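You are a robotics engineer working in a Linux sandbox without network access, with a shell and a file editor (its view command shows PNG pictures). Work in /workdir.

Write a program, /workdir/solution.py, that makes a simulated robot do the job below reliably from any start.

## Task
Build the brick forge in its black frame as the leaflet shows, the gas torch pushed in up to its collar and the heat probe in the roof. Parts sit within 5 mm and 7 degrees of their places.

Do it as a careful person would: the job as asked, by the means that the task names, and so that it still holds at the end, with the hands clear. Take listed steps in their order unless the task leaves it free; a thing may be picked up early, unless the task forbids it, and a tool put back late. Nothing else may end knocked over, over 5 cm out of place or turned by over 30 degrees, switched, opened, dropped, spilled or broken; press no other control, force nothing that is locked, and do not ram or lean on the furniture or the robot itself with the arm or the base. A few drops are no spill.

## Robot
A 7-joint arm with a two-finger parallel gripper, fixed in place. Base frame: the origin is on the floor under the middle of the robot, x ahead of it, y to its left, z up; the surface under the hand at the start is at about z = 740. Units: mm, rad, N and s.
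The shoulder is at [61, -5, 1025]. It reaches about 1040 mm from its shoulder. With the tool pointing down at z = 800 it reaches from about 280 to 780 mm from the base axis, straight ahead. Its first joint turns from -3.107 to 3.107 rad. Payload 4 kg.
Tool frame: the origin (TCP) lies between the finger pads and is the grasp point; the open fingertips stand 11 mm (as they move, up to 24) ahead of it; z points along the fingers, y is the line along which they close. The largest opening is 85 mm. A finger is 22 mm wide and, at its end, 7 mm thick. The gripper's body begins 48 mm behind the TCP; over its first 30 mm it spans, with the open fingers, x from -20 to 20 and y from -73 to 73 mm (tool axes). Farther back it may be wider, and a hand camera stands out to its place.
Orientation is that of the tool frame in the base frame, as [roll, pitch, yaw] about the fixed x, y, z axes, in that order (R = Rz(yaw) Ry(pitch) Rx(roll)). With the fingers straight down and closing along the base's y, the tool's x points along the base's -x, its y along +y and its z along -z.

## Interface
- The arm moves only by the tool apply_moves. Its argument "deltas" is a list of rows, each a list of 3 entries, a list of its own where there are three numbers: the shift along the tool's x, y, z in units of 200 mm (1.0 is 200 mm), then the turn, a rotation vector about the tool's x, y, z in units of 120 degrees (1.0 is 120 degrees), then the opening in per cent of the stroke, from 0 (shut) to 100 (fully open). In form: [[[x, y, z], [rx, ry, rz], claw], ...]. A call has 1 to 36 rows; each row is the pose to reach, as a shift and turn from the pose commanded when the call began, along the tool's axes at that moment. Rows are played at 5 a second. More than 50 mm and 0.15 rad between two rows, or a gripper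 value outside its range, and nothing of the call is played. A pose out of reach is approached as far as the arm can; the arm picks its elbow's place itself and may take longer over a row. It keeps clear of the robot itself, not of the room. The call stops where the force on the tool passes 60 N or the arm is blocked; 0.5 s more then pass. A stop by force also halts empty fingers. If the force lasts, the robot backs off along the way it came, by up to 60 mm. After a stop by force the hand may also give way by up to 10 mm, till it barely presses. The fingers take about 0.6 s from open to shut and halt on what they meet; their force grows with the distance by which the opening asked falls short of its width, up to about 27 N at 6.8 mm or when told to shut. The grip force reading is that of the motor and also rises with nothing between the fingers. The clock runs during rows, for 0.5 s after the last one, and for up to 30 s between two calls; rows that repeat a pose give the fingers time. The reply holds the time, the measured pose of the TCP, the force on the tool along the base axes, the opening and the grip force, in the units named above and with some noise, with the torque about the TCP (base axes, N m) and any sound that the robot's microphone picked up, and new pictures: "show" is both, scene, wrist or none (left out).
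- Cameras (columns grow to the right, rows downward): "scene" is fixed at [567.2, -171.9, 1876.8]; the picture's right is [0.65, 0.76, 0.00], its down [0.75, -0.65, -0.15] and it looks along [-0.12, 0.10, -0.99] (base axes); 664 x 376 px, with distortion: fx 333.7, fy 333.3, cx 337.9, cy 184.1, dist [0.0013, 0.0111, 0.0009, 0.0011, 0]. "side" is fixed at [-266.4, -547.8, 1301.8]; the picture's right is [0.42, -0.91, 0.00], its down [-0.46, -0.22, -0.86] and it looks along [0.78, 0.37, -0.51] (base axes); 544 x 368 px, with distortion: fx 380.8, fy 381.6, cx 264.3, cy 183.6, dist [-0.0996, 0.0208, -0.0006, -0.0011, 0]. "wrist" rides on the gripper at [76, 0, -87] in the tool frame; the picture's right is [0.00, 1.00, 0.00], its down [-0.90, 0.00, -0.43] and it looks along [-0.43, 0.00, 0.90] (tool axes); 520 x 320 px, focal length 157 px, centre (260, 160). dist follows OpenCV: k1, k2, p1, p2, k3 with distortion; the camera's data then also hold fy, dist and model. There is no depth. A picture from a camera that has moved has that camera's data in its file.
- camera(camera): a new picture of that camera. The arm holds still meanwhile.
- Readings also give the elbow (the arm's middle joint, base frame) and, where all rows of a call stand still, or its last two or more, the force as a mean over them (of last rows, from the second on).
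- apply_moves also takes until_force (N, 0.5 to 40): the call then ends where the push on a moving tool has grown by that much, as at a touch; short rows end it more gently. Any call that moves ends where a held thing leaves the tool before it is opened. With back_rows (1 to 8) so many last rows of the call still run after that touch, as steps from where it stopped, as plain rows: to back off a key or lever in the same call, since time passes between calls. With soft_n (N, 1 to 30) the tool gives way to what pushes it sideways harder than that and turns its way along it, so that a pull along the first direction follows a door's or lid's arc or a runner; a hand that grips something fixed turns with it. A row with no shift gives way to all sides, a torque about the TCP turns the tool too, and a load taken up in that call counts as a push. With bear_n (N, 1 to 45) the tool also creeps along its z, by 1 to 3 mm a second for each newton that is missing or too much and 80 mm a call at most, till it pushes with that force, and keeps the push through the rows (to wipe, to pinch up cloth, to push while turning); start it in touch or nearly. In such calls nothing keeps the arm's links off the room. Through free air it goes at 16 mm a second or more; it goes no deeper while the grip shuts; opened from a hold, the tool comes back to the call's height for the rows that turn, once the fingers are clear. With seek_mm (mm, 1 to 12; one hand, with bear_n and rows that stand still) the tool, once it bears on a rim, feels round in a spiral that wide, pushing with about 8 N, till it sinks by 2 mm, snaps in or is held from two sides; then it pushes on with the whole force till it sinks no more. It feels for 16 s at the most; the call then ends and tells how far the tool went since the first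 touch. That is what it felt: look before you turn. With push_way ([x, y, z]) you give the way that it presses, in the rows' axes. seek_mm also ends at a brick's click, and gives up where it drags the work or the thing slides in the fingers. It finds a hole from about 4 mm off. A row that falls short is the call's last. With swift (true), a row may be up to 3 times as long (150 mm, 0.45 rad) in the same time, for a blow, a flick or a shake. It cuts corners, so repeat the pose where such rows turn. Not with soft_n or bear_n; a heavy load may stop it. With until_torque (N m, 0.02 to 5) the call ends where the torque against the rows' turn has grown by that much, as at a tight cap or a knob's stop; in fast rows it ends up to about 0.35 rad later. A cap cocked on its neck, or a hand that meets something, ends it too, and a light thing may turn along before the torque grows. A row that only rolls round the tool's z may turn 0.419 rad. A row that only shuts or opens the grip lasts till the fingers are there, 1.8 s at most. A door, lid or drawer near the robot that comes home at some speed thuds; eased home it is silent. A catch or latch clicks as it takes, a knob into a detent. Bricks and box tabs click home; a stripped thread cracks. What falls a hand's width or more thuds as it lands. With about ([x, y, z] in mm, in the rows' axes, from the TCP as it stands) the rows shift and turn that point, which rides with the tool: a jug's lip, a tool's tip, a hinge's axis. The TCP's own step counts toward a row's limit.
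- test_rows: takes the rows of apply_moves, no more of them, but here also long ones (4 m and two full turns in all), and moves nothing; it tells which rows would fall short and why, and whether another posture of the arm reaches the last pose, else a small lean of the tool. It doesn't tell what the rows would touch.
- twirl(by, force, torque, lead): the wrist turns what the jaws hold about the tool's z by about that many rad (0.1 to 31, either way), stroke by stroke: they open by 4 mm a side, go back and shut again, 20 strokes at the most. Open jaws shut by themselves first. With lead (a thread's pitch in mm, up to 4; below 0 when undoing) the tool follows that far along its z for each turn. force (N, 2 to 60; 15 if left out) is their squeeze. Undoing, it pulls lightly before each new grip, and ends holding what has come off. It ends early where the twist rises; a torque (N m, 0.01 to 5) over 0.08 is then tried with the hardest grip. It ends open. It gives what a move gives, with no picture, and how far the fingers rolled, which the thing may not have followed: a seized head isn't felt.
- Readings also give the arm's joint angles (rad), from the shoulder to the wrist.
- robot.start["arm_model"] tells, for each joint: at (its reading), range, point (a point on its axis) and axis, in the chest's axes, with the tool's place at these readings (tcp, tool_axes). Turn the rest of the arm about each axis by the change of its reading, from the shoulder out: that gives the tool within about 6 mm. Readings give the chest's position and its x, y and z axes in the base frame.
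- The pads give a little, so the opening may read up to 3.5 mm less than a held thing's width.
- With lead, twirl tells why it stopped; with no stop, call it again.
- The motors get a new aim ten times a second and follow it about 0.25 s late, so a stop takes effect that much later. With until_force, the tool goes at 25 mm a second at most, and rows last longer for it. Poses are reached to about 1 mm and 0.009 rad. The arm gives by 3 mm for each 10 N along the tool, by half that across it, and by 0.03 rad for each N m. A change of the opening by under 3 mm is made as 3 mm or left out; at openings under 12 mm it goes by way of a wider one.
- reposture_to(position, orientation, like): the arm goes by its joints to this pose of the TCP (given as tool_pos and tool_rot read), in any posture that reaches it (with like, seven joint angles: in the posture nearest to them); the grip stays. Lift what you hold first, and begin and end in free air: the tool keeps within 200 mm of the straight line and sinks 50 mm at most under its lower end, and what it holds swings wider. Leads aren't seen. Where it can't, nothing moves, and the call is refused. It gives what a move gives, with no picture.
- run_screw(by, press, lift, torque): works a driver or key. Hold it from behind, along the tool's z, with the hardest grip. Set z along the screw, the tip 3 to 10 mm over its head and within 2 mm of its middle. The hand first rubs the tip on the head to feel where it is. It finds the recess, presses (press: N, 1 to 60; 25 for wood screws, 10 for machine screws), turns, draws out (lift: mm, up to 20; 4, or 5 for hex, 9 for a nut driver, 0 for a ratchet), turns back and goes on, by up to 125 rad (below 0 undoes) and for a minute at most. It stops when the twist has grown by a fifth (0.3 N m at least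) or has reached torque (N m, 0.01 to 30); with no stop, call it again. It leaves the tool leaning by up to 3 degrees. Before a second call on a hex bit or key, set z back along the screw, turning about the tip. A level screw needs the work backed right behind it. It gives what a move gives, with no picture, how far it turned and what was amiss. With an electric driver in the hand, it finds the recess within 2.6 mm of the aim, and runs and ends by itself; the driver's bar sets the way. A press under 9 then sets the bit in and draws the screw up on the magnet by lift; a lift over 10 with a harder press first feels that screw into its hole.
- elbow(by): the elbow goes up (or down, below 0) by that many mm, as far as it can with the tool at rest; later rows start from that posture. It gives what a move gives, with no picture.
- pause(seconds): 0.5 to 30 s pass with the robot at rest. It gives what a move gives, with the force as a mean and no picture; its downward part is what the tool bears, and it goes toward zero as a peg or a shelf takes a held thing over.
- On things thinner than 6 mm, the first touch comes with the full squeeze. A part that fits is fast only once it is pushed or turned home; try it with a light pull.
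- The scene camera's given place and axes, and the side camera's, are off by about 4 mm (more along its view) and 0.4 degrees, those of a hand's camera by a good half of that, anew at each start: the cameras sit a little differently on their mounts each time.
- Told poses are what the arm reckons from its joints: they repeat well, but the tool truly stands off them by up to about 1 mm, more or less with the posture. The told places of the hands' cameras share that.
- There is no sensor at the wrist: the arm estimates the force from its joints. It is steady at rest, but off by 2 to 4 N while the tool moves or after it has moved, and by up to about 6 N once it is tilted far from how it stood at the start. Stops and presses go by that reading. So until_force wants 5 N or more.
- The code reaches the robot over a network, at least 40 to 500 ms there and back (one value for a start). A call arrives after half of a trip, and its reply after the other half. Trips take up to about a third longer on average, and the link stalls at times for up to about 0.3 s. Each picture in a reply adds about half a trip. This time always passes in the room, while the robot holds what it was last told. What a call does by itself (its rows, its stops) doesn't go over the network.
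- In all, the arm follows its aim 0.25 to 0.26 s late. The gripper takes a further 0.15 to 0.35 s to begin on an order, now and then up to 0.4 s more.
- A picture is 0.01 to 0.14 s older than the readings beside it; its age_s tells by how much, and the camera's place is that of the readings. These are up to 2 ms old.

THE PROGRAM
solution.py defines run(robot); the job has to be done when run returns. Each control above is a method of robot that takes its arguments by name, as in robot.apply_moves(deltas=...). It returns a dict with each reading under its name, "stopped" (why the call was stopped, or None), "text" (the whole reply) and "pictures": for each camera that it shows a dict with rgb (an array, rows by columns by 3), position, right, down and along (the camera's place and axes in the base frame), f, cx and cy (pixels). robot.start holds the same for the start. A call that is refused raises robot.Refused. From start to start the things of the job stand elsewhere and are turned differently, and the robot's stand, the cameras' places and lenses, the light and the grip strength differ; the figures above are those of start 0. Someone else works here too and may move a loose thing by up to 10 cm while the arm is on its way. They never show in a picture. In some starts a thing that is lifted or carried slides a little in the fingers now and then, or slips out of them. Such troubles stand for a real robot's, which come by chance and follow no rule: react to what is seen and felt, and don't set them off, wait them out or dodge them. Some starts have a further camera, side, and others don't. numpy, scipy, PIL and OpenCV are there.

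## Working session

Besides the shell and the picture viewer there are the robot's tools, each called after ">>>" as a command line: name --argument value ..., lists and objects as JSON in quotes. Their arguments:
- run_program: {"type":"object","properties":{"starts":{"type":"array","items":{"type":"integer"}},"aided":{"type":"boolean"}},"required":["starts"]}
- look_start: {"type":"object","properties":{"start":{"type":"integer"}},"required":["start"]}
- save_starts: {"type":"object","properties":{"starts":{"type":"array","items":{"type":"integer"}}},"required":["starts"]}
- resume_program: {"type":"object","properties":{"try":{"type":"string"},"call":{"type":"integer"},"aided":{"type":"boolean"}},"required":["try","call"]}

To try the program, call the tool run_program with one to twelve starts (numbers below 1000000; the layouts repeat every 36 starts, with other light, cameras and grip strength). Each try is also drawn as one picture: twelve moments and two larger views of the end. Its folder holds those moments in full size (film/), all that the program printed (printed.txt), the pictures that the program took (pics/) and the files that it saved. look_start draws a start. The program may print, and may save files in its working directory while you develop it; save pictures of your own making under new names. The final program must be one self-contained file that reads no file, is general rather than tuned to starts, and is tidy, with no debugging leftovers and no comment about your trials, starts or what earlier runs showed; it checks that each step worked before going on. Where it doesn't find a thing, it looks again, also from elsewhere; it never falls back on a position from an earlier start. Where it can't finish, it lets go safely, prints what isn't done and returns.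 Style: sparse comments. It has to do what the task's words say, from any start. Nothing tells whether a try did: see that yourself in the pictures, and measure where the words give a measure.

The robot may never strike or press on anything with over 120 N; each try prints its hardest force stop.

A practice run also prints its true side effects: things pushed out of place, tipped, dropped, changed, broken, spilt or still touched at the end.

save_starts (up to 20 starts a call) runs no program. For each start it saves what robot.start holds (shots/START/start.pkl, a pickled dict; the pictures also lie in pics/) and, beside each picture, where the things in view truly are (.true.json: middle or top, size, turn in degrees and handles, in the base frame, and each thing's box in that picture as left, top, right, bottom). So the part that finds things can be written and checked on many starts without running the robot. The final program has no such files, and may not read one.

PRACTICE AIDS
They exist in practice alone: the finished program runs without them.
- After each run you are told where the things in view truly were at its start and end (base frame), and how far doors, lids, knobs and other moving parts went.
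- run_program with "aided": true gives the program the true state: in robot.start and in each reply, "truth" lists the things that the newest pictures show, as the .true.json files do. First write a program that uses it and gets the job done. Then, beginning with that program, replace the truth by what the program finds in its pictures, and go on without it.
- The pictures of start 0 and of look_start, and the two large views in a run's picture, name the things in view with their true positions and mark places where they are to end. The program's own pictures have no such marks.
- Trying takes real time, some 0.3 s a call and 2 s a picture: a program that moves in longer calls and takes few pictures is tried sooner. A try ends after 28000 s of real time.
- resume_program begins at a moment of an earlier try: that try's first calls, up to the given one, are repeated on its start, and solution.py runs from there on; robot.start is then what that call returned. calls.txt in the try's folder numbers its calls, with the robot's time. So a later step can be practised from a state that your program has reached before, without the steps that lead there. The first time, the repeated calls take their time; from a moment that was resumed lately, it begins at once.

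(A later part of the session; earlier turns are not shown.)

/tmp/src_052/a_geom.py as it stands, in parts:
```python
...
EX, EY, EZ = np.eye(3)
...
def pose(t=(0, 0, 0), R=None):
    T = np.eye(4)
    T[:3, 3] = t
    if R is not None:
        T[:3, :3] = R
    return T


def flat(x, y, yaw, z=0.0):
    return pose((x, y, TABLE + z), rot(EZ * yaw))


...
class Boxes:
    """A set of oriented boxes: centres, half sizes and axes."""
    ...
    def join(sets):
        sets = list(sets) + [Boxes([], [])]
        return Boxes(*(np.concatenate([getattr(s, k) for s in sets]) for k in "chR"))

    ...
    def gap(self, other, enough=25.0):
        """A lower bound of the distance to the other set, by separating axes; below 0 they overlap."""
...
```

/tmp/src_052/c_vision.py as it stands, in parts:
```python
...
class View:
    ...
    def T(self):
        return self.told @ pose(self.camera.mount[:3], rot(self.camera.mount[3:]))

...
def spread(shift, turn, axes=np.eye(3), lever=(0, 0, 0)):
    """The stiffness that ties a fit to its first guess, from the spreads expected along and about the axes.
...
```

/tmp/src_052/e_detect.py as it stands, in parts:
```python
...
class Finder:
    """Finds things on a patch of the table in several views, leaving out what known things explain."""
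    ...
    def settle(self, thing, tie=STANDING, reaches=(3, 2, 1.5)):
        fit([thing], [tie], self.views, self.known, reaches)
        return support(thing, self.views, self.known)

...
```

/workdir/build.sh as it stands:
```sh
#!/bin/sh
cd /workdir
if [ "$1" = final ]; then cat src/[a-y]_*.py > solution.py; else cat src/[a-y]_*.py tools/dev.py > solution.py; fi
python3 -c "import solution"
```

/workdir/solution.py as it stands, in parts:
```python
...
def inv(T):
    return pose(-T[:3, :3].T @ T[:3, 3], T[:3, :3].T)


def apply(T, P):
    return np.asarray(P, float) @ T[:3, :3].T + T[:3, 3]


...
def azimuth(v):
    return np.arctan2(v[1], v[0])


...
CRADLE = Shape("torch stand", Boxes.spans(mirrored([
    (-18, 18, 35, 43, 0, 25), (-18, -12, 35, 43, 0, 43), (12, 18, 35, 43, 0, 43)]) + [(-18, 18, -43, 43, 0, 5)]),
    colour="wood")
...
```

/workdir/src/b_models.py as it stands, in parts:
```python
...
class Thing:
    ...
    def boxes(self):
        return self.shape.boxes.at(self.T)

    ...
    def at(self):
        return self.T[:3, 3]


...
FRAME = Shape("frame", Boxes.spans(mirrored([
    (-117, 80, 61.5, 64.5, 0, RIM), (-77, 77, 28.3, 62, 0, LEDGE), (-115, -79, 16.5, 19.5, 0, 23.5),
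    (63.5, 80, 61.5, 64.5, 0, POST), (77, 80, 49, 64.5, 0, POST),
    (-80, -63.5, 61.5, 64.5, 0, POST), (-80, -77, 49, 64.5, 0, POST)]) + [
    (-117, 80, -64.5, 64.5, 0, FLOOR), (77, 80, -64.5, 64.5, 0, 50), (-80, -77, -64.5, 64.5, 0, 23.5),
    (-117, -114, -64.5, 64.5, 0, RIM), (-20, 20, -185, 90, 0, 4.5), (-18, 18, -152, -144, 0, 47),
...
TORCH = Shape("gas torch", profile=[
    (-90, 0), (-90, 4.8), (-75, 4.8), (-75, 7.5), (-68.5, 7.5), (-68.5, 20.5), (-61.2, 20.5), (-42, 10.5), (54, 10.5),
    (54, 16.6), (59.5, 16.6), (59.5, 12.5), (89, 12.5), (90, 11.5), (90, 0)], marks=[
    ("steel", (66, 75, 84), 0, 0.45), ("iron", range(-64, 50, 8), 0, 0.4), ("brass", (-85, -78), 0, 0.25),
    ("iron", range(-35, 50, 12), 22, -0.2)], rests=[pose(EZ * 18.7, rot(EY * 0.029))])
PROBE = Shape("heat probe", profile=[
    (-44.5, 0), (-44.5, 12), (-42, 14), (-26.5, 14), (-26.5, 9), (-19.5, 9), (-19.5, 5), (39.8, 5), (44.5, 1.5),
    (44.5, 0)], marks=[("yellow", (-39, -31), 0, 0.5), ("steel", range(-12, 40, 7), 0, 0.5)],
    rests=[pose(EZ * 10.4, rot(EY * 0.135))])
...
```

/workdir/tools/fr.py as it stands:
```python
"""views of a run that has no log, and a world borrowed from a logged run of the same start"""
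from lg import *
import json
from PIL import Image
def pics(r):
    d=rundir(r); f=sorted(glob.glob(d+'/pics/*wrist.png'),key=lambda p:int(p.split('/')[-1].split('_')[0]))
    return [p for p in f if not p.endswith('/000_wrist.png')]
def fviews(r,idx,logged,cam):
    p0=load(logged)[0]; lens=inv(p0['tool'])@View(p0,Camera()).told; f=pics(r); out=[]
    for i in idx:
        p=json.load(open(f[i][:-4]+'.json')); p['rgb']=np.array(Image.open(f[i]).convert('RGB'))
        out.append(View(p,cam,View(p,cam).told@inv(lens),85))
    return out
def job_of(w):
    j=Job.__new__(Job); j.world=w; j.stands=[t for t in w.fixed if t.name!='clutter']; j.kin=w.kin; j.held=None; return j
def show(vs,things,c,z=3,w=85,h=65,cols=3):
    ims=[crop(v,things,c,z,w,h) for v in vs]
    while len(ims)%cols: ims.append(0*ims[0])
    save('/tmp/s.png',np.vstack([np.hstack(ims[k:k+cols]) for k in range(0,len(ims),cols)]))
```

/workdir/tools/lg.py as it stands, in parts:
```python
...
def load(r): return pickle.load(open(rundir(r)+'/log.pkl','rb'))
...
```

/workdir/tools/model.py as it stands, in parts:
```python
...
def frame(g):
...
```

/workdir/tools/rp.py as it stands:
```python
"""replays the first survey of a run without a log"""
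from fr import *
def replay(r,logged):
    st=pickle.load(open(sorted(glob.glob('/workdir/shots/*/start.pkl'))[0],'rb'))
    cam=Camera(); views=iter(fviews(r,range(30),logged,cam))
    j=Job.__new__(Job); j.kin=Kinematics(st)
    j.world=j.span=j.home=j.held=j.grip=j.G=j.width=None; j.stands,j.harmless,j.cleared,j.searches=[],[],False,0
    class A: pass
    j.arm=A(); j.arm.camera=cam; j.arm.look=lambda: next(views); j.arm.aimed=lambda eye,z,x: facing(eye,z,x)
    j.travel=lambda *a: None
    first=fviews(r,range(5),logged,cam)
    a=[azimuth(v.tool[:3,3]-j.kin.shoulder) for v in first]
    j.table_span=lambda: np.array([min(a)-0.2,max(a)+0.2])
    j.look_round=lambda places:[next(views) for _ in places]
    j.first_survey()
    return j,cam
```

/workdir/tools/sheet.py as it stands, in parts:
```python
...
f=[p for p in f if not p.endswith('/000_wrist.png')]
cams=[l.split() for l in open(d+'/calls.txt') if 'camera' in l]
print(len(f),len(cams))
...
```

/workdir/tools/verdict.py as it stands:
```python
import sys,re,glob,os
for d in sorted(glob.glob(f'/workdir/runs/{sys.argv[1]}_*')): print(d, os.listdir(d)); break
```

```bash
cd /workdir/tools; cat > seq.py <<'EOF'
"""seq.py run: lists looks with the calls between; seq.py run a,b,c: sheet"""
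import glob,cv2,numpy as np,sys,json
d=glob.glob(f'/workdir/runs/{sys.argv[1]}')[0]
L=[l.split() for l in open(d+'/calls.txt')]
f=sorted(glob.glob(d+'/pics/*wrist.png'),key=lambda p:int(p.split('/')[-1].split('_')[0])); f=[p for p in f if not p.endswith('/000_wrist.png')]
if len(sys.argv)==2:
    print(' '.join(f"{i}:{np.round(json.load(open(p[:-4]+'.json'))['position']).astype(int).tolist()}".replace(' ','') for i,p in enumerate(f)))
else:
    ims=[]
    for i in eval(sys.argv[2]):
        im=np.uint8(255*(cv2.imread(f[i])/255)**0.75); cv2.putText(im,str(i),(4,16),0,0.6,(0,255,0),1); ims.append(im)
    while len(ims)%3: ims.append(0*ims[0])
    cv2.imwrite(sys.argv[3] if len(sys.argv)>3 else '/tmp/s.png',np.vstack([np.hstack(ims[k:k+3]) for k in range(0,len(ims),3)]))
EOF
for r in 052_start10832 053_start14408 053_start14411; do echo $r; python3 - $r < seq.py; done
```

```text
052_start10832
0:[477,-310,1140] 1:[577,51,1139] 2:[408,386,1138] 3:[459,230,1138] 4:[496,-145,1140] 5:[506,87,996] 6:[546,142,995] 7:[482,170,995] 8:[677,276,943] 9:[676,276,855] 10:[677,275,955] 11:[594,161,917] 12:[599,161,870] 13:[598,161,945] 14:[311,234,931] 15:[325,236,878] 16:[324,236,978] 17:[630,189,934] 18:[635,207,898] 19:[646,206,941] 20:[643,527,956] 21:[648,530,907] 22:[648,531,1006] 23:[585,132,962] 24:[590,116,928] 25:[584,116,970] 26:[286,201,956] 27:[278,204,890] 28:[278,203,990] 29:[578,97,994] 30:[585,97,932] 31:[585,102,971] 32:[774,-87,943] 33:[774,-88,861] 34:[774,-88,960] 35:[572,236,983] 36:[577,237,957] 37:[578,238,1001] 38:[450,579,943] 39:[450,578,853] 40:[450,578,952] 41:[476,235,975] 42:[472,236,955] 43:[472,235,999] 44:[654,-266,940] 45:[548,-270,1039] 46:[702,-234,1040] 47:[606,-108,1040] 48:[478,-311,1140] 49:[577,51,1140] 50:[407,386,1140] 51:[458,229,1140] 52:[497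,-146,1140] 53:[613,-334,940] 54:[613,-335,885] 55:[613,-334,985] 56:[524,237,1022] 57:[524,237,982] 58:[524,237,1026] 59:[397,-118,968] 60:[388,-90,872] 61:[388,-89,974] 62:[526,82,941] 63:[526,122,916] 64:[526,111,966] 65:[467,-102,979] 66:[437,-169,884] 67:[437,-169,985] 68:[524,290,999] 69:[524,289,923] 70:[524,321,954] 71:[746,94,946] 72:[741,96,902] 73:[742,96,1002] 74:[330,199,947] 75:[336,200,916] 76:[330,201,961] 77:[675,104,965] 78:[676,108,920] 79:[676,108,1020] 80:[479,119,965] 81:[484,119,934] 82:[478,120,981] 83:[516,67,1040] 84:[614,192,1041] 85:[459,229,1040]
053_start14408
0:[559,-146,1140] 1:[551,174,1140] 2:[355,428,1141] 3:[412,297,1141] 4:[520,-7,1140] 5:[472,238,995] 6:[492,306,994] 7:[422,310,995] 8:[656,184,939] 9:[656,185,856] 10:[656,186,955] 11:[389,310,920] 12:[396,310,871] 13:[396,311,945] 14:[623,527,970] 15:[643,520,920] 16:[636,511,1019] 17:[504,340,977] 18:[509,356,941] 19:[493,356,982] 20:[395,438,948] 21:[395,437,898] 22:[396,438,998] 23:[395,282,953] 24:[400,266,918] 25:[399,265,962] 26:[418,608,947] 27:[418,608,882] 28:[418,607,982] 29:[530,236,987] 30:[536,235,918] 31:[536,235,963] 32:[303,188,952] 33:[358,52,1039] 34:[439,191,1039] 35:[280,208,1040] 36:[520,-6,1140] 37:[412,296,1140] 38:[355,429,1140] 39:[550,175,1140] 40:[560,-146,1139] 41:[272,117,952] 42:[265,124,868] 43:[265,125,969] 44:[523,376,990] 45:[528,375,964] 46:[528,369,1009] 47:[349,682,942] 48:[349,680,853] 49:[349,681,952] 50:[427,384,975] 51:[422,385,949] 52:[422,384,994] 53:[646,-149,941] 54:[646,-148,886] 55:[646,-148,986] 56:[476,386,1024] 57:[475,387,983] 58:[475,386,1027] 59:[410,-42,947] 60:[416,-22,851] 61:[416,-22,953] 62:[477,92,913] 63:[476,131,890] 64:[477,121,940] 65:[524,-116,981] 66:[467,-130,884] 67:[467,-130,985] 68:[476,180,984] 69:[475,180,909] 70:[475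,144,936] 71:[315,507,927] 72:[315,496,883] 73:[315,496,983] 74:[270,351,927] 75:[276,350,896] 76:[265,351,940] 77:[584,36,965] 78:[582,31,921] 79:[581,31,1020] 80:[429,269,964] 81:[435,271,935] 82:[430,270,980] 83:[496,219,1040] 84:[551,369,1040] 85:[392,356,1040]
053_start14411
0:[478,-308,1140] 1:[579,30,1140] 2:[440,357,1139] 3:[474,205,1139] 4:[495,-152,1141] 5:[552,35,996] 6:[600,90,996] 7:[538,124,995] 8:[429,137,939] 9:[414,115,1040] 10:[485,260,1040] 11:[325,264,1040] 12:[495,-152,1140] 13:[472,204,1140] 14:[438,359,1140] 15:[579,32,1140] 16:[479,-309,1140] 17:[357,297,940] 18:[357,297,955] 19:[647,111,918] 20:[651,111,870] 21:[650,111,945] 22:[632,226,947] 23:[631,226,898] 24:[632,226,999] 25:[649,139,954] 26:[652,156,919] 27:[652,155,963] 28:[709,421,964] 29:[720,419,914] 30:[720,419,1014] 31:[624,81,969] 32:[629,65,934] 33:[619,65,977] 34:[319,97,946] 35:[318,96,882] 36:[318,95,982] 37:[629,192,983] 38:[636,192,916] 39:[635,194,960] 40:[489,454,942] 41:[489,452,860] 42:[489,453,960] 43:[623,186,981] 44:[628,186,956] 45:[628,186,1001] 46:[367,-356,942] 47:[367,-356,852] 48:[368,-356,952] 49:[527,187,974] 50:[522,186,948] 51:[523,187,992] 52:[721,150,946] 53:[720,149,886] 54:[720,149,986] 55:[576,187,1022] 56:[576,187,981] 57:[576,187,1025] 58:[480,-166,966] 59:[475,-147,870] 60:[476,-146,972] 61:[576,34,936] 62:[576,73,912] 63:[576,61,967] 64:[795,-48,953] 65:[672,-159,1040] 66:[817,-89,1041] 67:[693,13,1040] 68:[495,-152,1140] 69:[473,204,1140] 70:[438,358,1141] 71:[580,32,1140] 72:[479,-309,1140] 73:[671,-135,955] 74:[664,-120,856] 75:[664,-120,958] 76:[427,360,961] 77:[386,367,977] 78:[479,352,883] 79:[480,352,984] 80:[529,226,1016] 81:[529,226,941] 82:[518,252,976] 83:[699,-159,965] 84:[705,-161,920] 85:[705,-161,1020] 86:[530,150,964] 87:[536,151,935] 88:[532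,151,979] 89:[764,-110,965] 90:[766,-105,920] 91:[766,-104,1020] 92:[530,70,965] 93:[539,70,934] 94:[533,70,979] 95:[555,18,1040] 96:[669,131,1040] 97:[519,187,1040]
```

```bash
cd /workdir/tools; python3 - 052_start10832 44,46,53 /tmp/a.png < seq.py; python3 - 053_start14408 32,34,41 /tmp/b.png < seq.py; python3 - 053_start14411 8,9,17 /tmp/c.png < seq.py; python3 -c "
import cv2,numpy as np
cv2.imwrite('/tmp/s.png',np.vstack([cv2.imread(f'/tmp/{k}.png') for k in 'abc']))"
```

```text
(no output)
```

View /tmp/s.png

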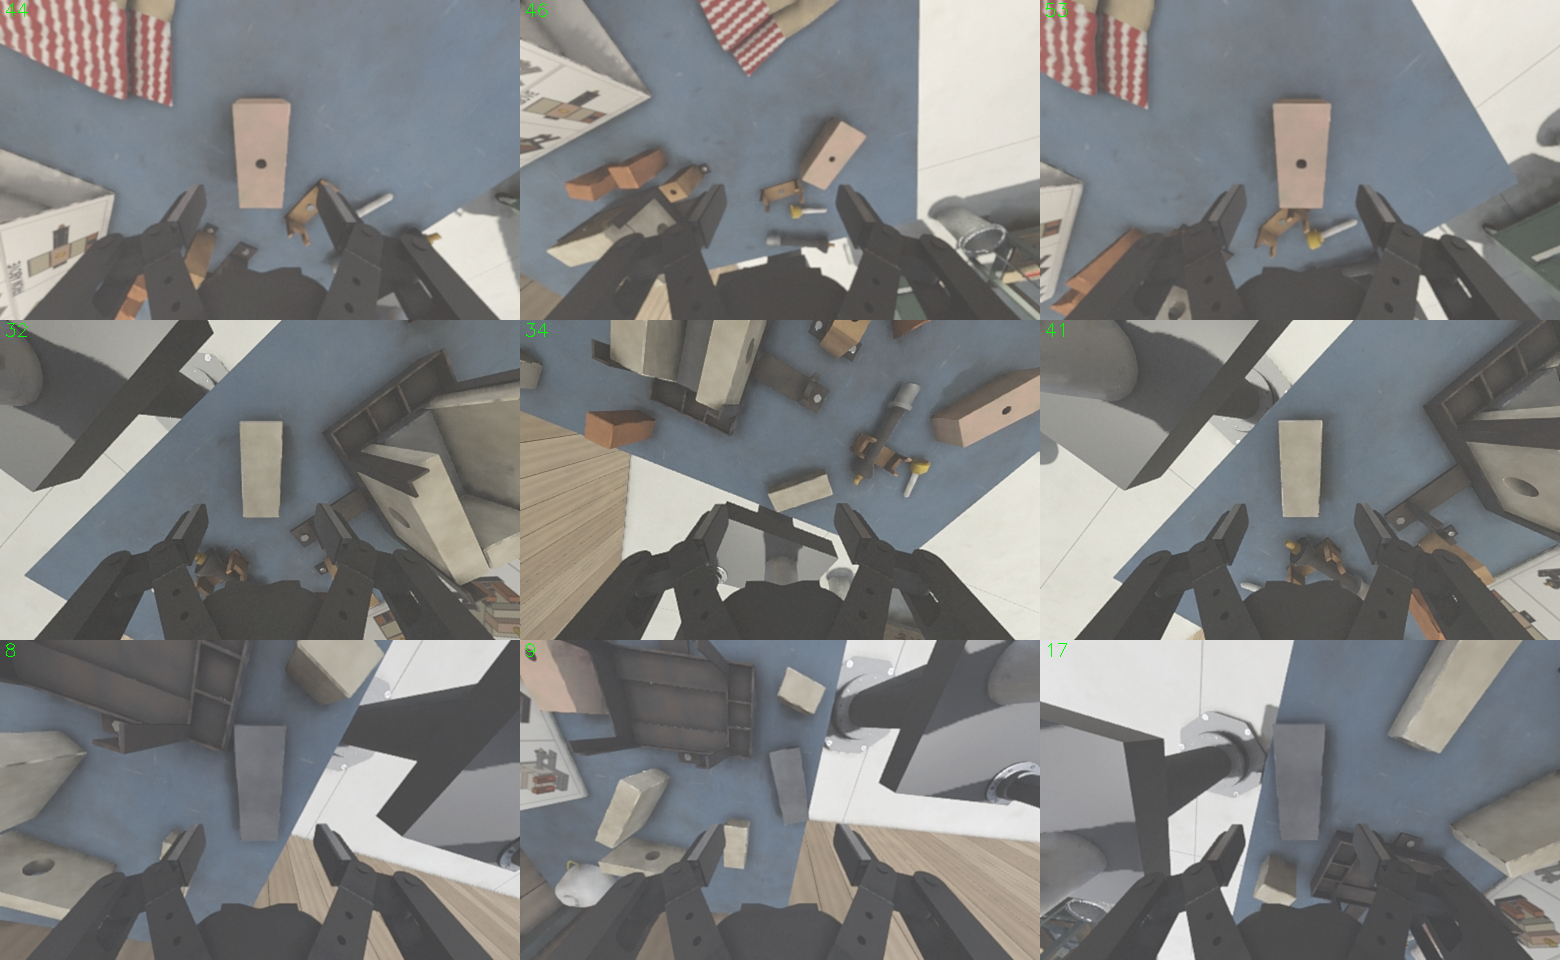

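```bash
cd /workdir/tools; cat > /tmp/t3.py <<'EOF'
from rp import *
import multiprocessing as mp
def one(r):
    j,cam=replay(r,'051_start3610'); w=j.world
    c=[t for t in w.fixed if t.shape is CRADLE]
    return r,len(w.loose),[np.round(apply(inv(w.frame.T),t.at),1).tolist()+[round(np.degrees(azimuth((inv(w.frame.T)@t.T)[:3,0])))] for t in c]
with mp.get_context('fork').Pool(2) as P:
    for o in P.imap(one,[d.split('/')[-1] for d in sorted(glob.glob('/workdir/runs/05[23]_*'))]): print(o,flush=True)
EOF
timeout 570 python3 - < /tmp/t3.py; cd ..; ./build.sh final; awk 'length>120{print FILENAME": "FNR}' solution.py; diff /tmp/final_052.py solution.py
```

```text
('052_start10824', 11, [[-28.4, -320.4, 0.0, 0]])
('052_start10825', 11, [[-27.9, -321.3, -0.0, 0]])
('052_start10826', 11, [[-29.6, -321.4, 0.0, 0]])
('052_start10827', 11, [[-30.0, -329.9, 0.0, 0]])
('052_start10828', 11, [[-29.9, -321.2, 0.0, 0]])
('052_start10829', 11, [[-29.5, -322.0, 0.0, -180]])
('052_start10830', 11, [[-29.3, -321.7, 0.0, 0]])
('052_start10831', 11, [[-30.0, -322.6, -0.0, 0]])
('052_start10832', 11, [[-29.7, -322.2, 0.0, 0]])
('052_start10833', 11, [[-28.8, -321.7, 0.0, 0]])
('052_start10834', 11, [[-30.4, -321.2, 0.0, 0]])
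('052_start10835', 11, [[-28.0, -320.9, -0.0, 0]])
('053_start14400', 11, [[-31.3, -322.2, 0.0, 1]])
('053_start14401', 11, [[-30.2, -322.1, 0.0, 180]])
('053_start14402', 11, [[-31.0, -323.4, 0.0, -180]])
('053_start14403', 11, [[-29.8, -322.6, 0.0, 0]])
('053_start14404', 11, [[-28.6, -320.1, 0.0, 0]])
('053_start14405', 11, [[-29.8, -321.3, 0.0, -180]])
('053_start14406', 11, [[-30.3, -323.3, -0.0, -179]])
('053_start14407', 11, [[-30.3, -321.4, 0.0, 0]])
('053_start14408', 11, [[-30.7, -322.5, 0.0, 0]])
('053_start14409', 11, [[-29.3, -321.2, 0.0, 0]])
('053_start14410', 11, [[-28.9, -322.2, -0.0, 0]])
('053_start14411', 11, [[-29.4, -321.1, 0.0, 0]])
291c291
<                       + [Boxes.spans([(-11, 11, h, h + 7.5, tip - 20, tip), (-11, 11, h, h + 9, tip - 38, tip - 20)])])
---
>                       + [Boxes.spans([(-11, 11, h, h + 7.5, tip - 38, tip), (-8, 8, h, h + 12, tip - 38, tip - 11)])])
325c325
<     (-17, 17, 36, 44, 0, 25), (-17, -12, 36, 44, 0, 44), (12, 17, 36, 44, 0, 44)]) + [(-17, 17, -44, 44, 0, 6)]),
---
>     (-18, 18, 35, 43, 0, 25), (-18, -12, 35, 43, 0, 43), (12, 18, 35, 43, 0, 43)]) + [(-18, 18, -43, 43, 0, 5)]),
```

```bash
cd /workdir/tools; cat > /tmp/t3.py <<'EOF'
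from rp import *
j,cam=replay('052_start10827','051_start3610'); w=j.world
for t in w.things:
    if t.shape in (TORCH,CRADLE,FRAME): print(t.name,np.round(t.at,1),np.round(t.T[:3,0],2))
vs=fviews('052_start10827',[0,1,4,5],'051_start3610',cam)
show(vs,w.things,np.array([545,-515,770.]),5,60,45,2)
EOF
python3 - < /tmp/t3.py; sed -n '/^def slide/,/^def note/p' ../src/e_detect.py
```

```text
frame [ 575.5 -190.5  740. ] [1. 0. 0.]
torch stand [ 545.6 -520.4  740. ] [ 1.   -0.01  0.  ]
gas torch [ 545.6 -528.   770.3] [-0.02  1.    0.08]
def slide(thing, views, scene):
    """A brick's long edges fit wherever it lies along them, so one that fits poorly is tried at other such places."""
    axis, others = thing.T[:3, thing.shape.boxes.h[0].argmax()], [t for t in scene if t is not thing]
    before = support(thing, views, others)
    if thing.shape.is_round or abs(axis[2]) > 0.1 or not 0 < before < 0.87:
        return
    twins = [Thing(thing.shape, shifted(thing.T, d * axis)) for d in range(-60, 61, 2) if abs(d) > 4]
    twin = max(twins, key=lambda t: np.dot(edge_count(t, views, others), (2, -1)))
    fit([twin], [spread((1, 1, 0.1), (1e-3, 1e-3, 0.01))], views, others, (2, 1.5))
    if support(twin, views, others) > max(before + 0.1, 0.7):
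        thing.T, thing.hole = twin.T, np.zeros(2)


def roll(thing, views, scene):
    """The back brick is nearly square, so it is also tried on its other side."""
    if thing.shape is BACK:
        others = [t for t in scene if t is not thing]
        twins = [Thing(BACK, thing.T @ pose(R=rot(EX * angle))) for angle in (0, np.pi / 2)]
        for twin in twins:
            fit([twin], [spread(3.0, 0.02)], views, others, (4, 3, 2, 1.5))
        if support(twins[1], views, others) > support(twins[0], views, others) + 0.02:
            thing.T = twins[1].T


def hole_signs(thing, axis, radius, views, scene):
    """How unlike their surroundings the middles of the two faces across the axis look, times a weight; that weight."""
    others = Boxes.join(t.boxes for t in scene if t is not thing)
    circle = np.roll([(0, np.cos(a), np.sin(a)) for a in np.arange(12) * np.pi / 6], axis, 1)
    total = np.zeros(2)
    for view in views:
        eye = apply(inv(thing.T), view.T[:3, 3])
        face = np.eye(3)[axis] * np.sign(eye) * thing.shape.boxes.h[0]
        weight = unit(eye - face)[axis] * np.sign(eye[axis]) - 0.1
        P = apply(thing.T, face + np.concatenate([circle * r for r in (0.3 * radius, 0.6 * radius, radius + 9)]))
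        tone, ok = view.sample(view.tone, P)
        if weight > 0 and ok.all() and not others.hide(view.T[:3, 3], P).any():
            total += weight * np.array([np.abs(tone[:24] - np.median(tone[24:], 0))[:, :2].sum(1).mean(), 1])
    return total


def note_holes(thing, views, scene):
```

View /tmp/s.png

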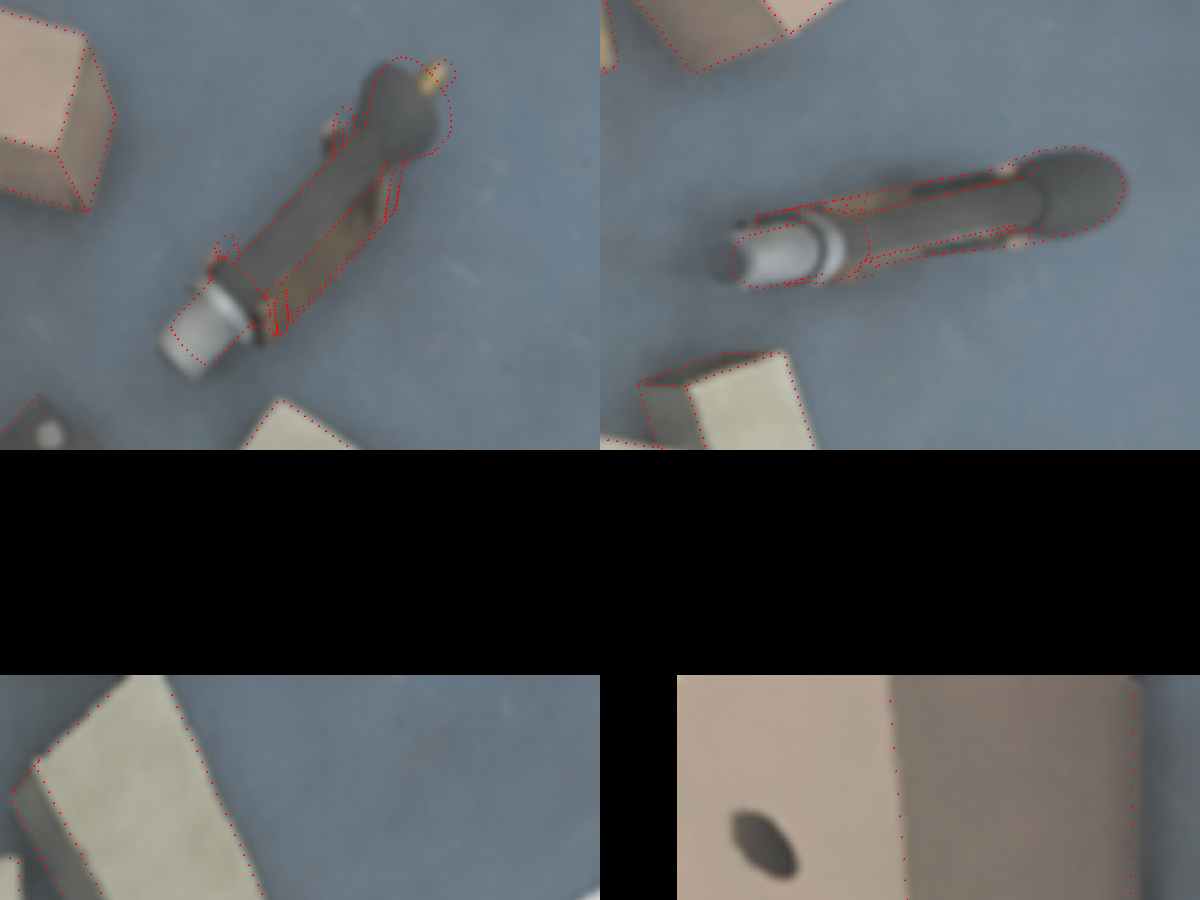

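```bash
cd /workdir/tools; sed -n '1,/^def slide/p' ../src/e_detect.py
```

```text
# ---------------------------------------------------------------- finding things

CELL = 3.0
CUBE = np.array(list(itertools.product((-1, 0, 1), repeat=3)))


def grid(T, half):
    x, y = np.meshgrid(*(np.arange(-int(h / CELL), int(h / CELL) + 1) * CELL for h in half), indexing="ij")
    return apply(T, np.dstack([x, y, 0 * x]))


def face_points(half):
    """Points spread over the faces of a box, their normals, and the share of its surface that each stands for."""
    rows = []
    for k, sign in itertools.product(range(3), (-1, 1)):
        counts = [1 if j == k else 3 + int(h / 30) for j, h in enumerate(half)]
        for p in itertools.product(*((2 * np.arange(n) + 1.0) / n - 1 for n in counts)):
            normal = np.eye(3)[k] * sign
            rows.append([*(p + normal) * half, *normal, 1 / half[k] / np.prod(counts)])
    rows = np.array(rows)
    return rows[:, :3], rows[:, 3:6], rows[:, 6] / rows[:, 6].sum()


def find_table(views):
    """The table top's pose, x away from the robot, and its half sizes."""
    P = grid(flat(300, 0, 0), (900, 1200))[::2, ::2]
    votes = sum(ok * (v - 0.3) for v, ok in (view.sample(view.like("table"), P) for view in views))
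    mask = cv2.morphologyEx(np.uint8(votes > 0.2), cv2.MORPH_OPEN, np.ones((3, 3)))
    count, labels, stats, _ = cv2.connectedComponentsWithStats(mask)
    if count < 2:
        raise Trouble("no table in sight")
    area = stats[1:, cv2.CC_STAT_AREA]
    top = P[np.isin(labels, 1 + np.nonzero(area > 0.1 * area.max())[0])]
    centre, size, angle = cv2.minAreaRect(np.float32(top[:, :2]))
    yaw = np.radians(angle) + (size[0] > size[1]) * np.pi / 2
    return flat(*centre, yaw + np.pi * (np.dot(heading(yaw)[:2], centre) < 0)), np.sort(size) / 2


class Finder:
    """Finds things on a patch of the table in several views, leaving out what known things explain."""

    def __init__(self, views, T, half, known):
        self.views, self.T, self.half, self.P = views, T, half, grid(T, half)
        self.known, self.masks, self.pixels = [], [v.open for v in views], {}
        self.taken = np.pad(np.zeros(np.array(self.P.shape[:2]) - 8, bool), 4, constant_values=True)
        for thing in known:
            self.add(thing)

    def add(self, thing):
        self.known.append(thing)
        for k, view in enumerate(self.views):
            rest = view.uncovered(thing.boxes.grown(1.5), self.masks[k])
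            if thing.shape.colour:
                unlike = cv2.dilate(view.like(thing.shape.colour), np.ones((2, 2))) < 0.15
                rest |= self.masks[k] & unlike
            self.masks[k] = rest
        near = np.linalg.norm(self.P[..., :2] - thing.at[:2], axis=2) < 260
        self.taken[near] |= thing.boxes.distance(self.P[near] + 3 * EZ) == 0
        return thing

    def layer(self, k, image, z):
        if (k, z) not in self.pixels:
            uv, within = self.views[k].project(self.P + z * EZ)
            self.pixels[k, z] = np.float32(np.where(within[..., None], uv, -9))
        uv = self.pixels[k, z]
        return cv2.remap(image, uv, None, cv2.INTER_LINEAR), cv2.remap(self.masks[k], uv, None, cv2.INTER_NEAREST) > 0

    def columns(self, colour, top, levels=(), lit=True):
        """From 0 to 1, where the views agree on the colour at the top height and at all lower levels."""
        total = weight = 0
        for k, view in enumerate(self.views):
            value, counts = self.layer(k, view.like(colour, lit), top)
            for z in levels:
                lower, ok = self.layer(k, np.maximum(view.like(colour), 0.6 - view.like("table")), z)
                value = np.where(ok, np.minimum(value, lower), value)
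            w = counts * (1.6 - value)
            total, weight = total + w * value, weight + w
        return np.float32(total / (weight + 0.1))

    def match(self, image, boxes, turns=(0, np.pi), count=1, rim=0.8):
        """The best places for the boxes' footprint on the image, as (score, pose)."""
        reach = np.linalg.norm(boxes.corners()[..., :2], axis=2).max() + 9
        K = grid(np.eye(4), (reach, reach))
        d = boxes.grown(-1.5).distance(K + 2 * EZ).reshape(K.shape[:2])
        inside, ring = np.clip(1 - d / 3, 0, 1), (d > 3) & (d < 10)
        kernel = np.float32(inside / inside.sum() - rim * ring / ring.sum())
        best, angle = np.full(image.shape, -1, np.float32), np.zeros(image.shape)
        for yaw in np.arange(*turns, min(0.13, 5.5 / reach)):
            M = cv2.getRotationMatrix2D((len(K) // 2,) * 2, np.degrees(yaw), 1)
            score = cv2.filter2D(image, -1, cv2.warpAffine(kernel, M, kernel.shape), borderType=cv2.BORDER_CONSTANT)
            angle[score > best] = yaw
            best = np.maximum(best, score)
        found = []
        for _ in range(count):
            i = np.unravel_index(best.argmax(), best.shape)
            found.append((best[i], pose(self.P[i], self.T[:3, :3] @ rot(EZ * angle[i]))))
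            best[np.linalg.norm(self.P - self.P[i], axis=2) < 0.6 * reach] = -1
        return found

    def settle(self, thing, tie=STANDING, reaches=(3, 2, 1.5)):
        fit([thing], [tie], self.views, self.known, reaches)
        return support(thing, self.views, self.known)

    def fixture(self, shape, footprint, top, levels=(), turns=(0, np.pi), colour=None):
        image = self.columns(colour or shape.colour, top, levels, lit=False) * ~self.taken
        score, T = self.match(image, footprint, turns)[0]
        if score < 0.15:
            return None
        thing = Thing(shape, T)
        self.settle(thing, spread((4, 4, 0.02), (1e-4, 1e-4, 0.05)))
        return self.add(thing)

    def candidates(self, shape, colour, rest, count):
        height = 2 * rest[2, 3]
        image = self.columns(colour, height - 1, (2, height / 2)) * ~self.taken
        found = [(score, Thing(shape, T @ rest)) for score, T in self.match(image, shape.boxes.at(rest), count=count)]
        found = [(score, self.settle(thing), thing) for score, thing in found if score > 0.3]
        return [(score + 0.5 * edges, edges, thing) for score, edges, thing in found]

    def missing(self, shape):
        return PARTS[shape] - sum(t.shape is shape for t in self.known)

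    def bricks(self, shape, attitudes=3, sure=0.0, colour=None):
        """The missing bricks that rest on the table, upright or, with more attitudes, on any face."""
        options, found = [], []
        for rest in shape.rests[:attitudes]:
            if sum(score > 1.0 for score, _, _ in options) < self.missing(shape):
                options += self.candidates(shape, colour or shape.colour, rest, self.missing(shape) + 1)
        for score, edges, thing in sorted(options, key=lambda o: -o[0]):
            if score > 0.78 and edges > sure and self.missing(shape) and self.room_for(thing):
                found.append(self.add(thing))
        return found

    def anywhere(self, shape):
        if not shape.is_round:
            return self.tumbled(shape) or self.bricks(shape)
        return self.turned_part(shape)

    def evidence(self, colour):
        """For each view and pixel: how well a side fits there, how well a top does, and how far known things are."""
        solid, images = Boxes.join(t.boxes for t in self.known), []
        for view, mask in zip(self.views, self.masks):
            like, lit = view.like(colour), view.like(colour, True)
            side, top = np.where(mask, [1.6 * like, 0.7 * lit + 1.1 * like], [like, 0.5 * lit + 0.6 * like]) - 1
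            images.append(np.dstack([side, top, view.depths(solid)]))
        return images

    def weigh(self, images, P):
        """For each view the evidence for a side and a top at the points, and the way to the camera."""
        for view, image in zip(self.views, images):
            values, ok = view.sample(image, P)
            ray = view.T[:3, 3] - P
            far = np.linalg.norm(ray, axis=-1)
            ok &= far < values[..., 2] + 1
            yield values[..., 0] * ok, values[..., 1] * ok, ray / far[..., None]

    def tumbled(self, shape):
        """A brick in any attitude: random steps fit its faces to its colour, from where the views agree on that."""
        images, rng, half = self.evidence(shape.colour), np.random.default_rng(0), shape.boxes.h[0]
        lattice = self.P[::3, ::3, None] + np.arange(5, 190, 3 * CELL)[:, None] * EZ
        votes = sum(np.maximum(side, top) for side, top, _ in self.weigh(images, lattice))
        agreed, centres = ndimage.gaussian_filter(votes, 1.2), []
        for _ in range(3):
            peak = lattice.reshape(-1, 3)[agreed.argmax()]
            agreed[np.linalg.norm(lattice - peak, axis=-1) < 60] = -np.inf
            centres += [peak] * 16
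        Q, N, area = face_points(half)
        c, R = np.array(centres), Rotation.from_quat(rng.normal(size=(len(centres), 4))).as_matrix()
        for size in np.geomspace(1, 0.05, 40):
            d = rng.normal(size=(16, len(c), 6)) * size * (np.arange(16) > 0)[:, None, None]
            turns = Rotation.from_rotvec((d[..., 3:] * 0.006 * (half + 25)).reshape(-1, 3)).as_matrix()
            c, R = c + 13 * d[..., :3], R @ turns.reshape(16, -1, 3, 3)
            P, normals = c[..., None, :] + Q @ R.swapaxes(2, 3), N @ R.swapaxes(2, 3)
            up = np.clip((normals[..., 2] - 0.5) / 0.3, 0, 1)
            scores = sum((side + up * (top - side)) * np.maximum((normals * ray).sum(-1), 0)
                         for side, top, ray in self.weigh(images, P))
            scores = (scores - np.maximum(TABLE - P[..., 2], 0)) @ area
            chains = np.argsort(-scores.max(0))[:int(10 + 50 * size)]
            c, R = (x[scores.argmax(0)[chains], chains] for x in (c, R))
        return self.best_of([Thing(shape, pose(*start)) for start in zip(c, R)])

    def best_of(self, things):
        """Fits each of the guesses to the edges, and gives the best if it is good enough."""
        for thing in things:
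            self.settle(thing, FREE, (4, 3, 2, 1.5, 1.5))
        for thing in sorted(things, key=lambda t: -merit(t, self.views, self.known))[:2]:
            shake(thing, self.views, self.known)
        tries = [(merit(t, self.views, self.known), t) for t in things if self.room_for(t)]
        score, thing = max(tries, key=lambda t: t[0], default=(0, None))
        return [self.add(thing)] if score > 0.92 else []

    def room_for(self, thing):
        """Whether the thing can lie there: over the table, in nothing else, and not in mid-air."""
        gap = thing.boxes.gap(Boxes.join(t.boxes for t in self.known))
        over = (np.abs(apply(inv(self.T), thing.at)[:2]) < self.half).all()
        return over and gap > -5 and (gap < 5 or thing.boxes.corners()[..., 2].min() < TABLE + 60)

    def marks(self, shape, centres, ways):
        """How well the colours along a turned shape match the views, for each of its centres and ways."""
        total = 0
        for colour, xs, side, weight in shape.marks:
            P = centres[:, None] + ways[:, None] * np.array(xs)[:, None]
            if side:
                beside = side * unit(np.cross(EZ, ways))[:, None]
                P = np.concatenate([P + beside, P - beside], 1)
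            seen = [v.sample(v.like(colour), P, mask) for v, mask in zip(self.views, self.masks)]
            value, count = sum((v * ok).sum(1) for v, ok in seen), sum(ok.sum(1) for _, ok in seen)
            total = total + weight * (value + 0.2 * len(xs)) / (count + 0.5 * len(xs))
        return total

    def turned_part(self, shape):
        """The torch or the probe, in any attitude: first its bright end, then the way it points."""
        colour, xs = shape.marks[0][:2]
        disc = Boxes([0, 0, 0], [11, 11, 9])
        inner = cv2.erode(np.ones(self.taken.shape, np.uint8), np.ones((21, 21)), borderValue=0)
        ends = [(score, T[:3, 3] + z * EZ) for z in (13, 20, 28, 36, 45, 56, 70, 85, 108, 140, 162)
                for score, T in self.match(self.columns(colour, z, lit=False) * inner, disc, (0, 0.1), 4, 1.6)]
        ways = np.array([heading(a) * np.cos(b) + EZ * np.sin(b) for a in np.arange(0, 6.28, 0.07)
                         for b in (*np.arange(-0.6, 0.61, 0.1), -1.0, -1.5)])
        x, r = shape.profile.T
        tries = []
        for _, p in sorted(ends, key=lambda e: -e[0])[:16]:
            centres = p - ways * np.mean(xs)
            above = (centres[:, 2:] + ways[:, 2:] * x - np.sqrt(1 - ways[:, 2:] ** 2) * r).min(1) > TABLE - 7
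            if above.any():
                scores = self.marks(shape, centres[above], ways[above])
                way = ways[above][scores.argmax()]
                T = facing(p - way * np.mean(xs), np.cross(way, np.cross(EZ, way)), way)
                tries.append((scores.max(), Thing(shape, T)))
        tries = [(score + edges, thing) for score, guess in sorted(tries, key=lambda t: -t[0])[:3] if score > 0.45
                 for edges, thing in self.attitudes(guess) if edges > 0.45]
        score, thing = max(tries, key=lambda t: t[0], default=(0, None))
        return [self.add(thing)] if score > 1.15 else []

    def attitudes(self, thing):
        """The turned thing fitted freely, and as it rests on the table, which is likelier where nothing props it."""
        yield self.settle(thing, spread(5.0, 0.1)), thing
        twin = Thing(thing.shape, flat(*thing.at[:2], azimuth(thing.T[:3, 0])) @ thing.shape.rests[0])
        edges = self.settle(twin, spread((5, 5, 0.02), (1e-4, 1e-4, 0.1)), (4, 3, 2, 1.5))
        yield edges + 0.1 * (twin.boxes.gap(Boxes.join(t.boxes for t in self.known)) > 2), twin

    def cradle(self, torch):
        """The torch's stand; a torch that lies level and high beside the frame hides it."""
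        if torch and abs(torch.at[2] - TABLE - CRADLED) < 7 and abs(torch.T[2, 0]) < 0.1:
            thing = Thing(CRADLE, flat(*apply(torch.T, 2 * EX)[:2], azimuth(torch.T[:3, 0]) + np.pi / 2))
            if self.room_for(thing):
                return self.add(thing)
        return self.fixture(CRADLE, CRADLE.boxes, 8)

    def leftovers(self):
        """Whatever else lies on the table, as rough boxes."""
        total = weight = 0
        for k, view in enumerate(self.views):
            for z in (2, 13):
                value, ok = self.layer(k, view.like("table"), z)
                total, weight = total + value * ok, weight + ok
        mask = np.uint8((total < 0.12 * weight) & (weight >= 2) & ~self.taken)
        count, labels = cv2.connectedComponents(cv2.morphologyEx(mask, cv2.MORPH_OPEN, np.ones((8, 8))))
        found = []
        for k in range(1, count):
            centre, size, angle = cv2.minAreaRect(np.float32(self.P[labels == k][:, :2]))
            white = self.columns("steel", 13, lit=False)[labels == k].mean() > 0.4
            height = 70 if white else 36
            shape = Shape("clutter", Boxes([0, 0, height / 2], [size[0] / 2 + 2, size[1] / 2 + 2, height / 2]))
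            found.append(Thing(shape, flat(*centre, np.radians(angle))))
        return found


def merit(thing, views, scene):
    """How well the thing's edges and colours agree with the views, less what it reaches into other things."""
    gap = thing.boxes.gap(Boxes.join(t.boxes for t in scene if t is not thing))
    return support(thing, views, scene) + 0.3 * agreement(thing, views, scene) + 0.015 * min(0, gap + 2.5)


def shake(thing, views, scene):
    """A fit may stick to the edges of close neighbours, so a brick that fits only fairly is jolted and fitted again."""
    others, half = [t for t in scene if t is not thing], thing.shape.boxes.h[0]
    if thing.shape.is_round or thing.boxes.gap(Boxes.join(t.boxes for t in others if t.shape.colour)) > 8:
        return
    best = merit(thing, views, others)
    for d in np.random.default_rng(0).normal(size=(40, 6)):
        if not 0.5 < best < 1.1:
            break
        twin = Thing(thing.shape, thing.T @ pose(5 * d[:3], rot(d[3:] * (half + 10) / 5 / half.max())))
        fit([twin], [FREE], views, others, (5, 3, 2, 1.5))
        score = merit(twin, views, others)
        if score > best:
            best, thing.T = score, twin.T


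def slide(thing, views, scene):
```

```bash
cd /workdir/tools; cat > /tmp/t3.py <<'EOF'
from rp import *
import multiprocessing as mp
old=Finder.attitudes
def new(self, thing):
    twins = [Thing(thing.shape, thing.T @ pose(d * EX)) for d in (0, -10, 10)]
    edges, thing = max(((self.settle(t, spread(5.0, 0.1)), t) for t in twins), key=lambda t: t[0])
    yield edges, thing
    twin = Thing(thing.shape, flat(*thing.at[:2], azimuth(thing.T[:3, 0])) @ thing.shape.rests[0])
    edges = self.settle(twin, spread((5, 5, 0.02), (1e-4, 1e-4, 0.1)), (4, 3, 2, 1.5))
    yield edges + 0.1 * (twin.boxes.gap(Boxes.join(t.boxes for t in self.known)) > 2), twin
def one(r):
    out=[]
    for f in (old,new):
        Finder.attitudes=f
        j,cam=replay(r,'051_start3610'); w=j.world
        out.append([next((t.at for t in w.things if t.shape is s),np.zeros(3)) for s in (TORCH,PROBE,CRADLE)])
    return r[-5:],*[f'{np.round(a).astype(int)}'+(f'->{np.round(b).astype(int)}' if np.linalg.norm(a-b)>1.5 else '') for a,b in zip(*out)]
with mp.get_context('fork').Pool(2) as P:
    for o in P.imap(one,[d.split('/')[-1] for d in sorted(glob.glob('/workdir/runs/05[23]_*'))]): print(*o,flush=True)
EOF
timeout 575 python3 - < /tmp/t3.py
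```

```text
10824 [599  65 775] [748 122 750] [ 546 -212  740]
10825 [ 614 -266  759] [469   0 750] [ 547 -211  740]
10826 [656 226 759] [498  81 750] [676  95 740]
10827 [ 546 -528  770]->[ 545 -521  773] [ 552 -328  754] [ 546 -520  740]->[ 545 -519  740]
10828 [723  67 759] [673 160 750] [ 545 -211  740]
10829 [ 445 -165  777] [632 193 750] [ 445 -163  740]
10830 [ 441 -261  759] [673 123 750] [ 495 -161  740]
10831 [ 718 -250  759] [586 145 773]->[587 149 772] [ 544 -213  740]
10832 [ 332 -156  759] [ 421 -206  750] [ 495 -161  740]
10833 [ 437 -372  759] [452 -87 751] [ 201 -429  740]
10834 [495 -10 759] [288 171 750] [445 -61 740]
10835 [ 667 -167  759] [737 -36 750] [ 598 -110  740]
14400 [ 388 -312  759] [ 661 -235  750] [ 306 -393  740]
14401 [ 494 -164  775] [ 688 -218  750] [ 494 -162  740]
14402 [ 545 -215  778] [722  11 750] [ 545 -213  740]
14403 [753 129 759] [682 174 750] [545 -62 740]
14404 [474 -93 762] [486 167 750] [ 494 -260  740]
14405 [ 445 -214  779] [ 578 -195  750] [ 445 -212  740]
14406 [679  92 776] [505 164 750] [678  94 740]
14407 [302 263 759] [514 132 750] [676  94 740]
14408 [467   3 759] [ 433 -120  750] [444 -12 740]
14409 [548  26 758] [498  82 750] [ 546 -112  740]
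14410 [392 -31 759] [ 464 -211  755] [ 445 -213  740]
14411 [ 492 -228  759] [741 -40 750] [ 546 -210  740]
```

```bash
cd /workdir; python3 - <<'EOF'
p='src/e_detect.py'; s=open(p).read()
a='''        """The turned thing fitted freely, and as it rests on the table, which is likelier where nothing props it."""
        yield self.settle(thing, spread(5.0, 0.1)), thing
'''
b='''        """The turned thing fitted freely, and as it rests on the table, which is likelier where nothing props it."""
        slid = [Thing(thing.shape, thing.T @ pose(d * EX)) for d in (0, -8, 8, -16, 16)]
        edges, thing = max(((self.settle(t, spread(5.0, 0.1)), t) for t in slid), key=lambda fitted: fitted[0])
        yield edges, thing
'''
assert s.count(a)==1
open(p,'w').write(s.replace(a,b))
EOF
cd tools; cat > /tmp/t3.py <<'EOF'
from rp import *
import multiprocessing as mp
def one(r):
    j,cam=replay(r,'051_start3610'); w=j.world
    return r[-5:],len(w.loose),*[np.round(next((t.at for t in w.things if t.shape is s),np.zeros(3))).astype(int) for s in (TORCH,PROBE,CRADLE)]
with mp.get_context('fork').Pool(2) as P:
    for o in P.imap(one,[d.split('/')[-1] for d in sorted(glob.glob('/workdir/runs/05[23]_*'))]): print(*o,flush=True)
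EOF
timeout 575 python3 - < /tmp/t3.py
```

```text
10824 11 [599  65 775] [748 122 750] [ 546 -212  740]
10825 11 [ 614 -266  759] [469   0 750] [ 547 -211  740]
10826 11 [656 226 759] [498  81 750] [676  95 740]
10827 11 [ 545 -521  772] [ 552 -328  754] [ 546 -519  740]
10828 11 [723  67 759] [673 161 750] [ 545 -211  740]
10829 11 [ 445 -165  777] [632 193 750] [ 445 -163  740]
10830 11 [ 441 -261  759] [673 123 750] [ 495 -161  740]
10831 11 [ 718 -250  759] [587 149 772] [ 544 -213  740]
10832 11 [ 332 -156  759] [ 421 -206  750] [ 495 -161  740]
10833 11 [ 437 -372  759] [452 -87 751] [ 201 -429  740]
10834 11 [495 -10 759] [288 171 750] [445 -61 740]
10835 11 [ 667 -167  759] [737 -36 750] [ 598 -110  740]
14400 11 [ 388 -312  759] [ 661 -235  750] [ 306 -393  740]
14401 11 [ 494 -164  775] [ 688 -218  750] [ 494 -162  740]
14402 11 [ 545 -215  778] [722  11 750] [ 545 -213  740]
14403 11 [753 129 759] [682 174 750] [545 -62 740]
14404 11 [474 -93 762] [486 167 750] [ 494 -260  740]
14405 11 [ 445 -214  779] [ 578 -195  750] [ 445 -212  740]
14406 11 [679  92 776] [505 164 750] [678  94 740]
14407 11 [302 263 759] [514 132 750] [676  94 740]
14408 11 [467   3 759] [ 433 -120  750] [444 -12 740]
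14409 11 [548  26 758] [498  82 750] [ 546 -112  740]
14410 11 [392 -31 759] [ 463 -211  755] [ 445 -213  740]
14411 11 [ 492 -228  759] [741 -40 750] [ 546 -210  740]
```

```bash
cd /workdir; ./build.sh final; awk 'length>120{print FILENAME": "FNR}' solution.py; cp solution.py /tmp/final_055.py; rm -rf /tmp/src_055; cp -r src /tmp/src_055; python3 -m pyflakes solution.py 2>&1 | head
```

```text
python3.13: No module named pyflakes
```

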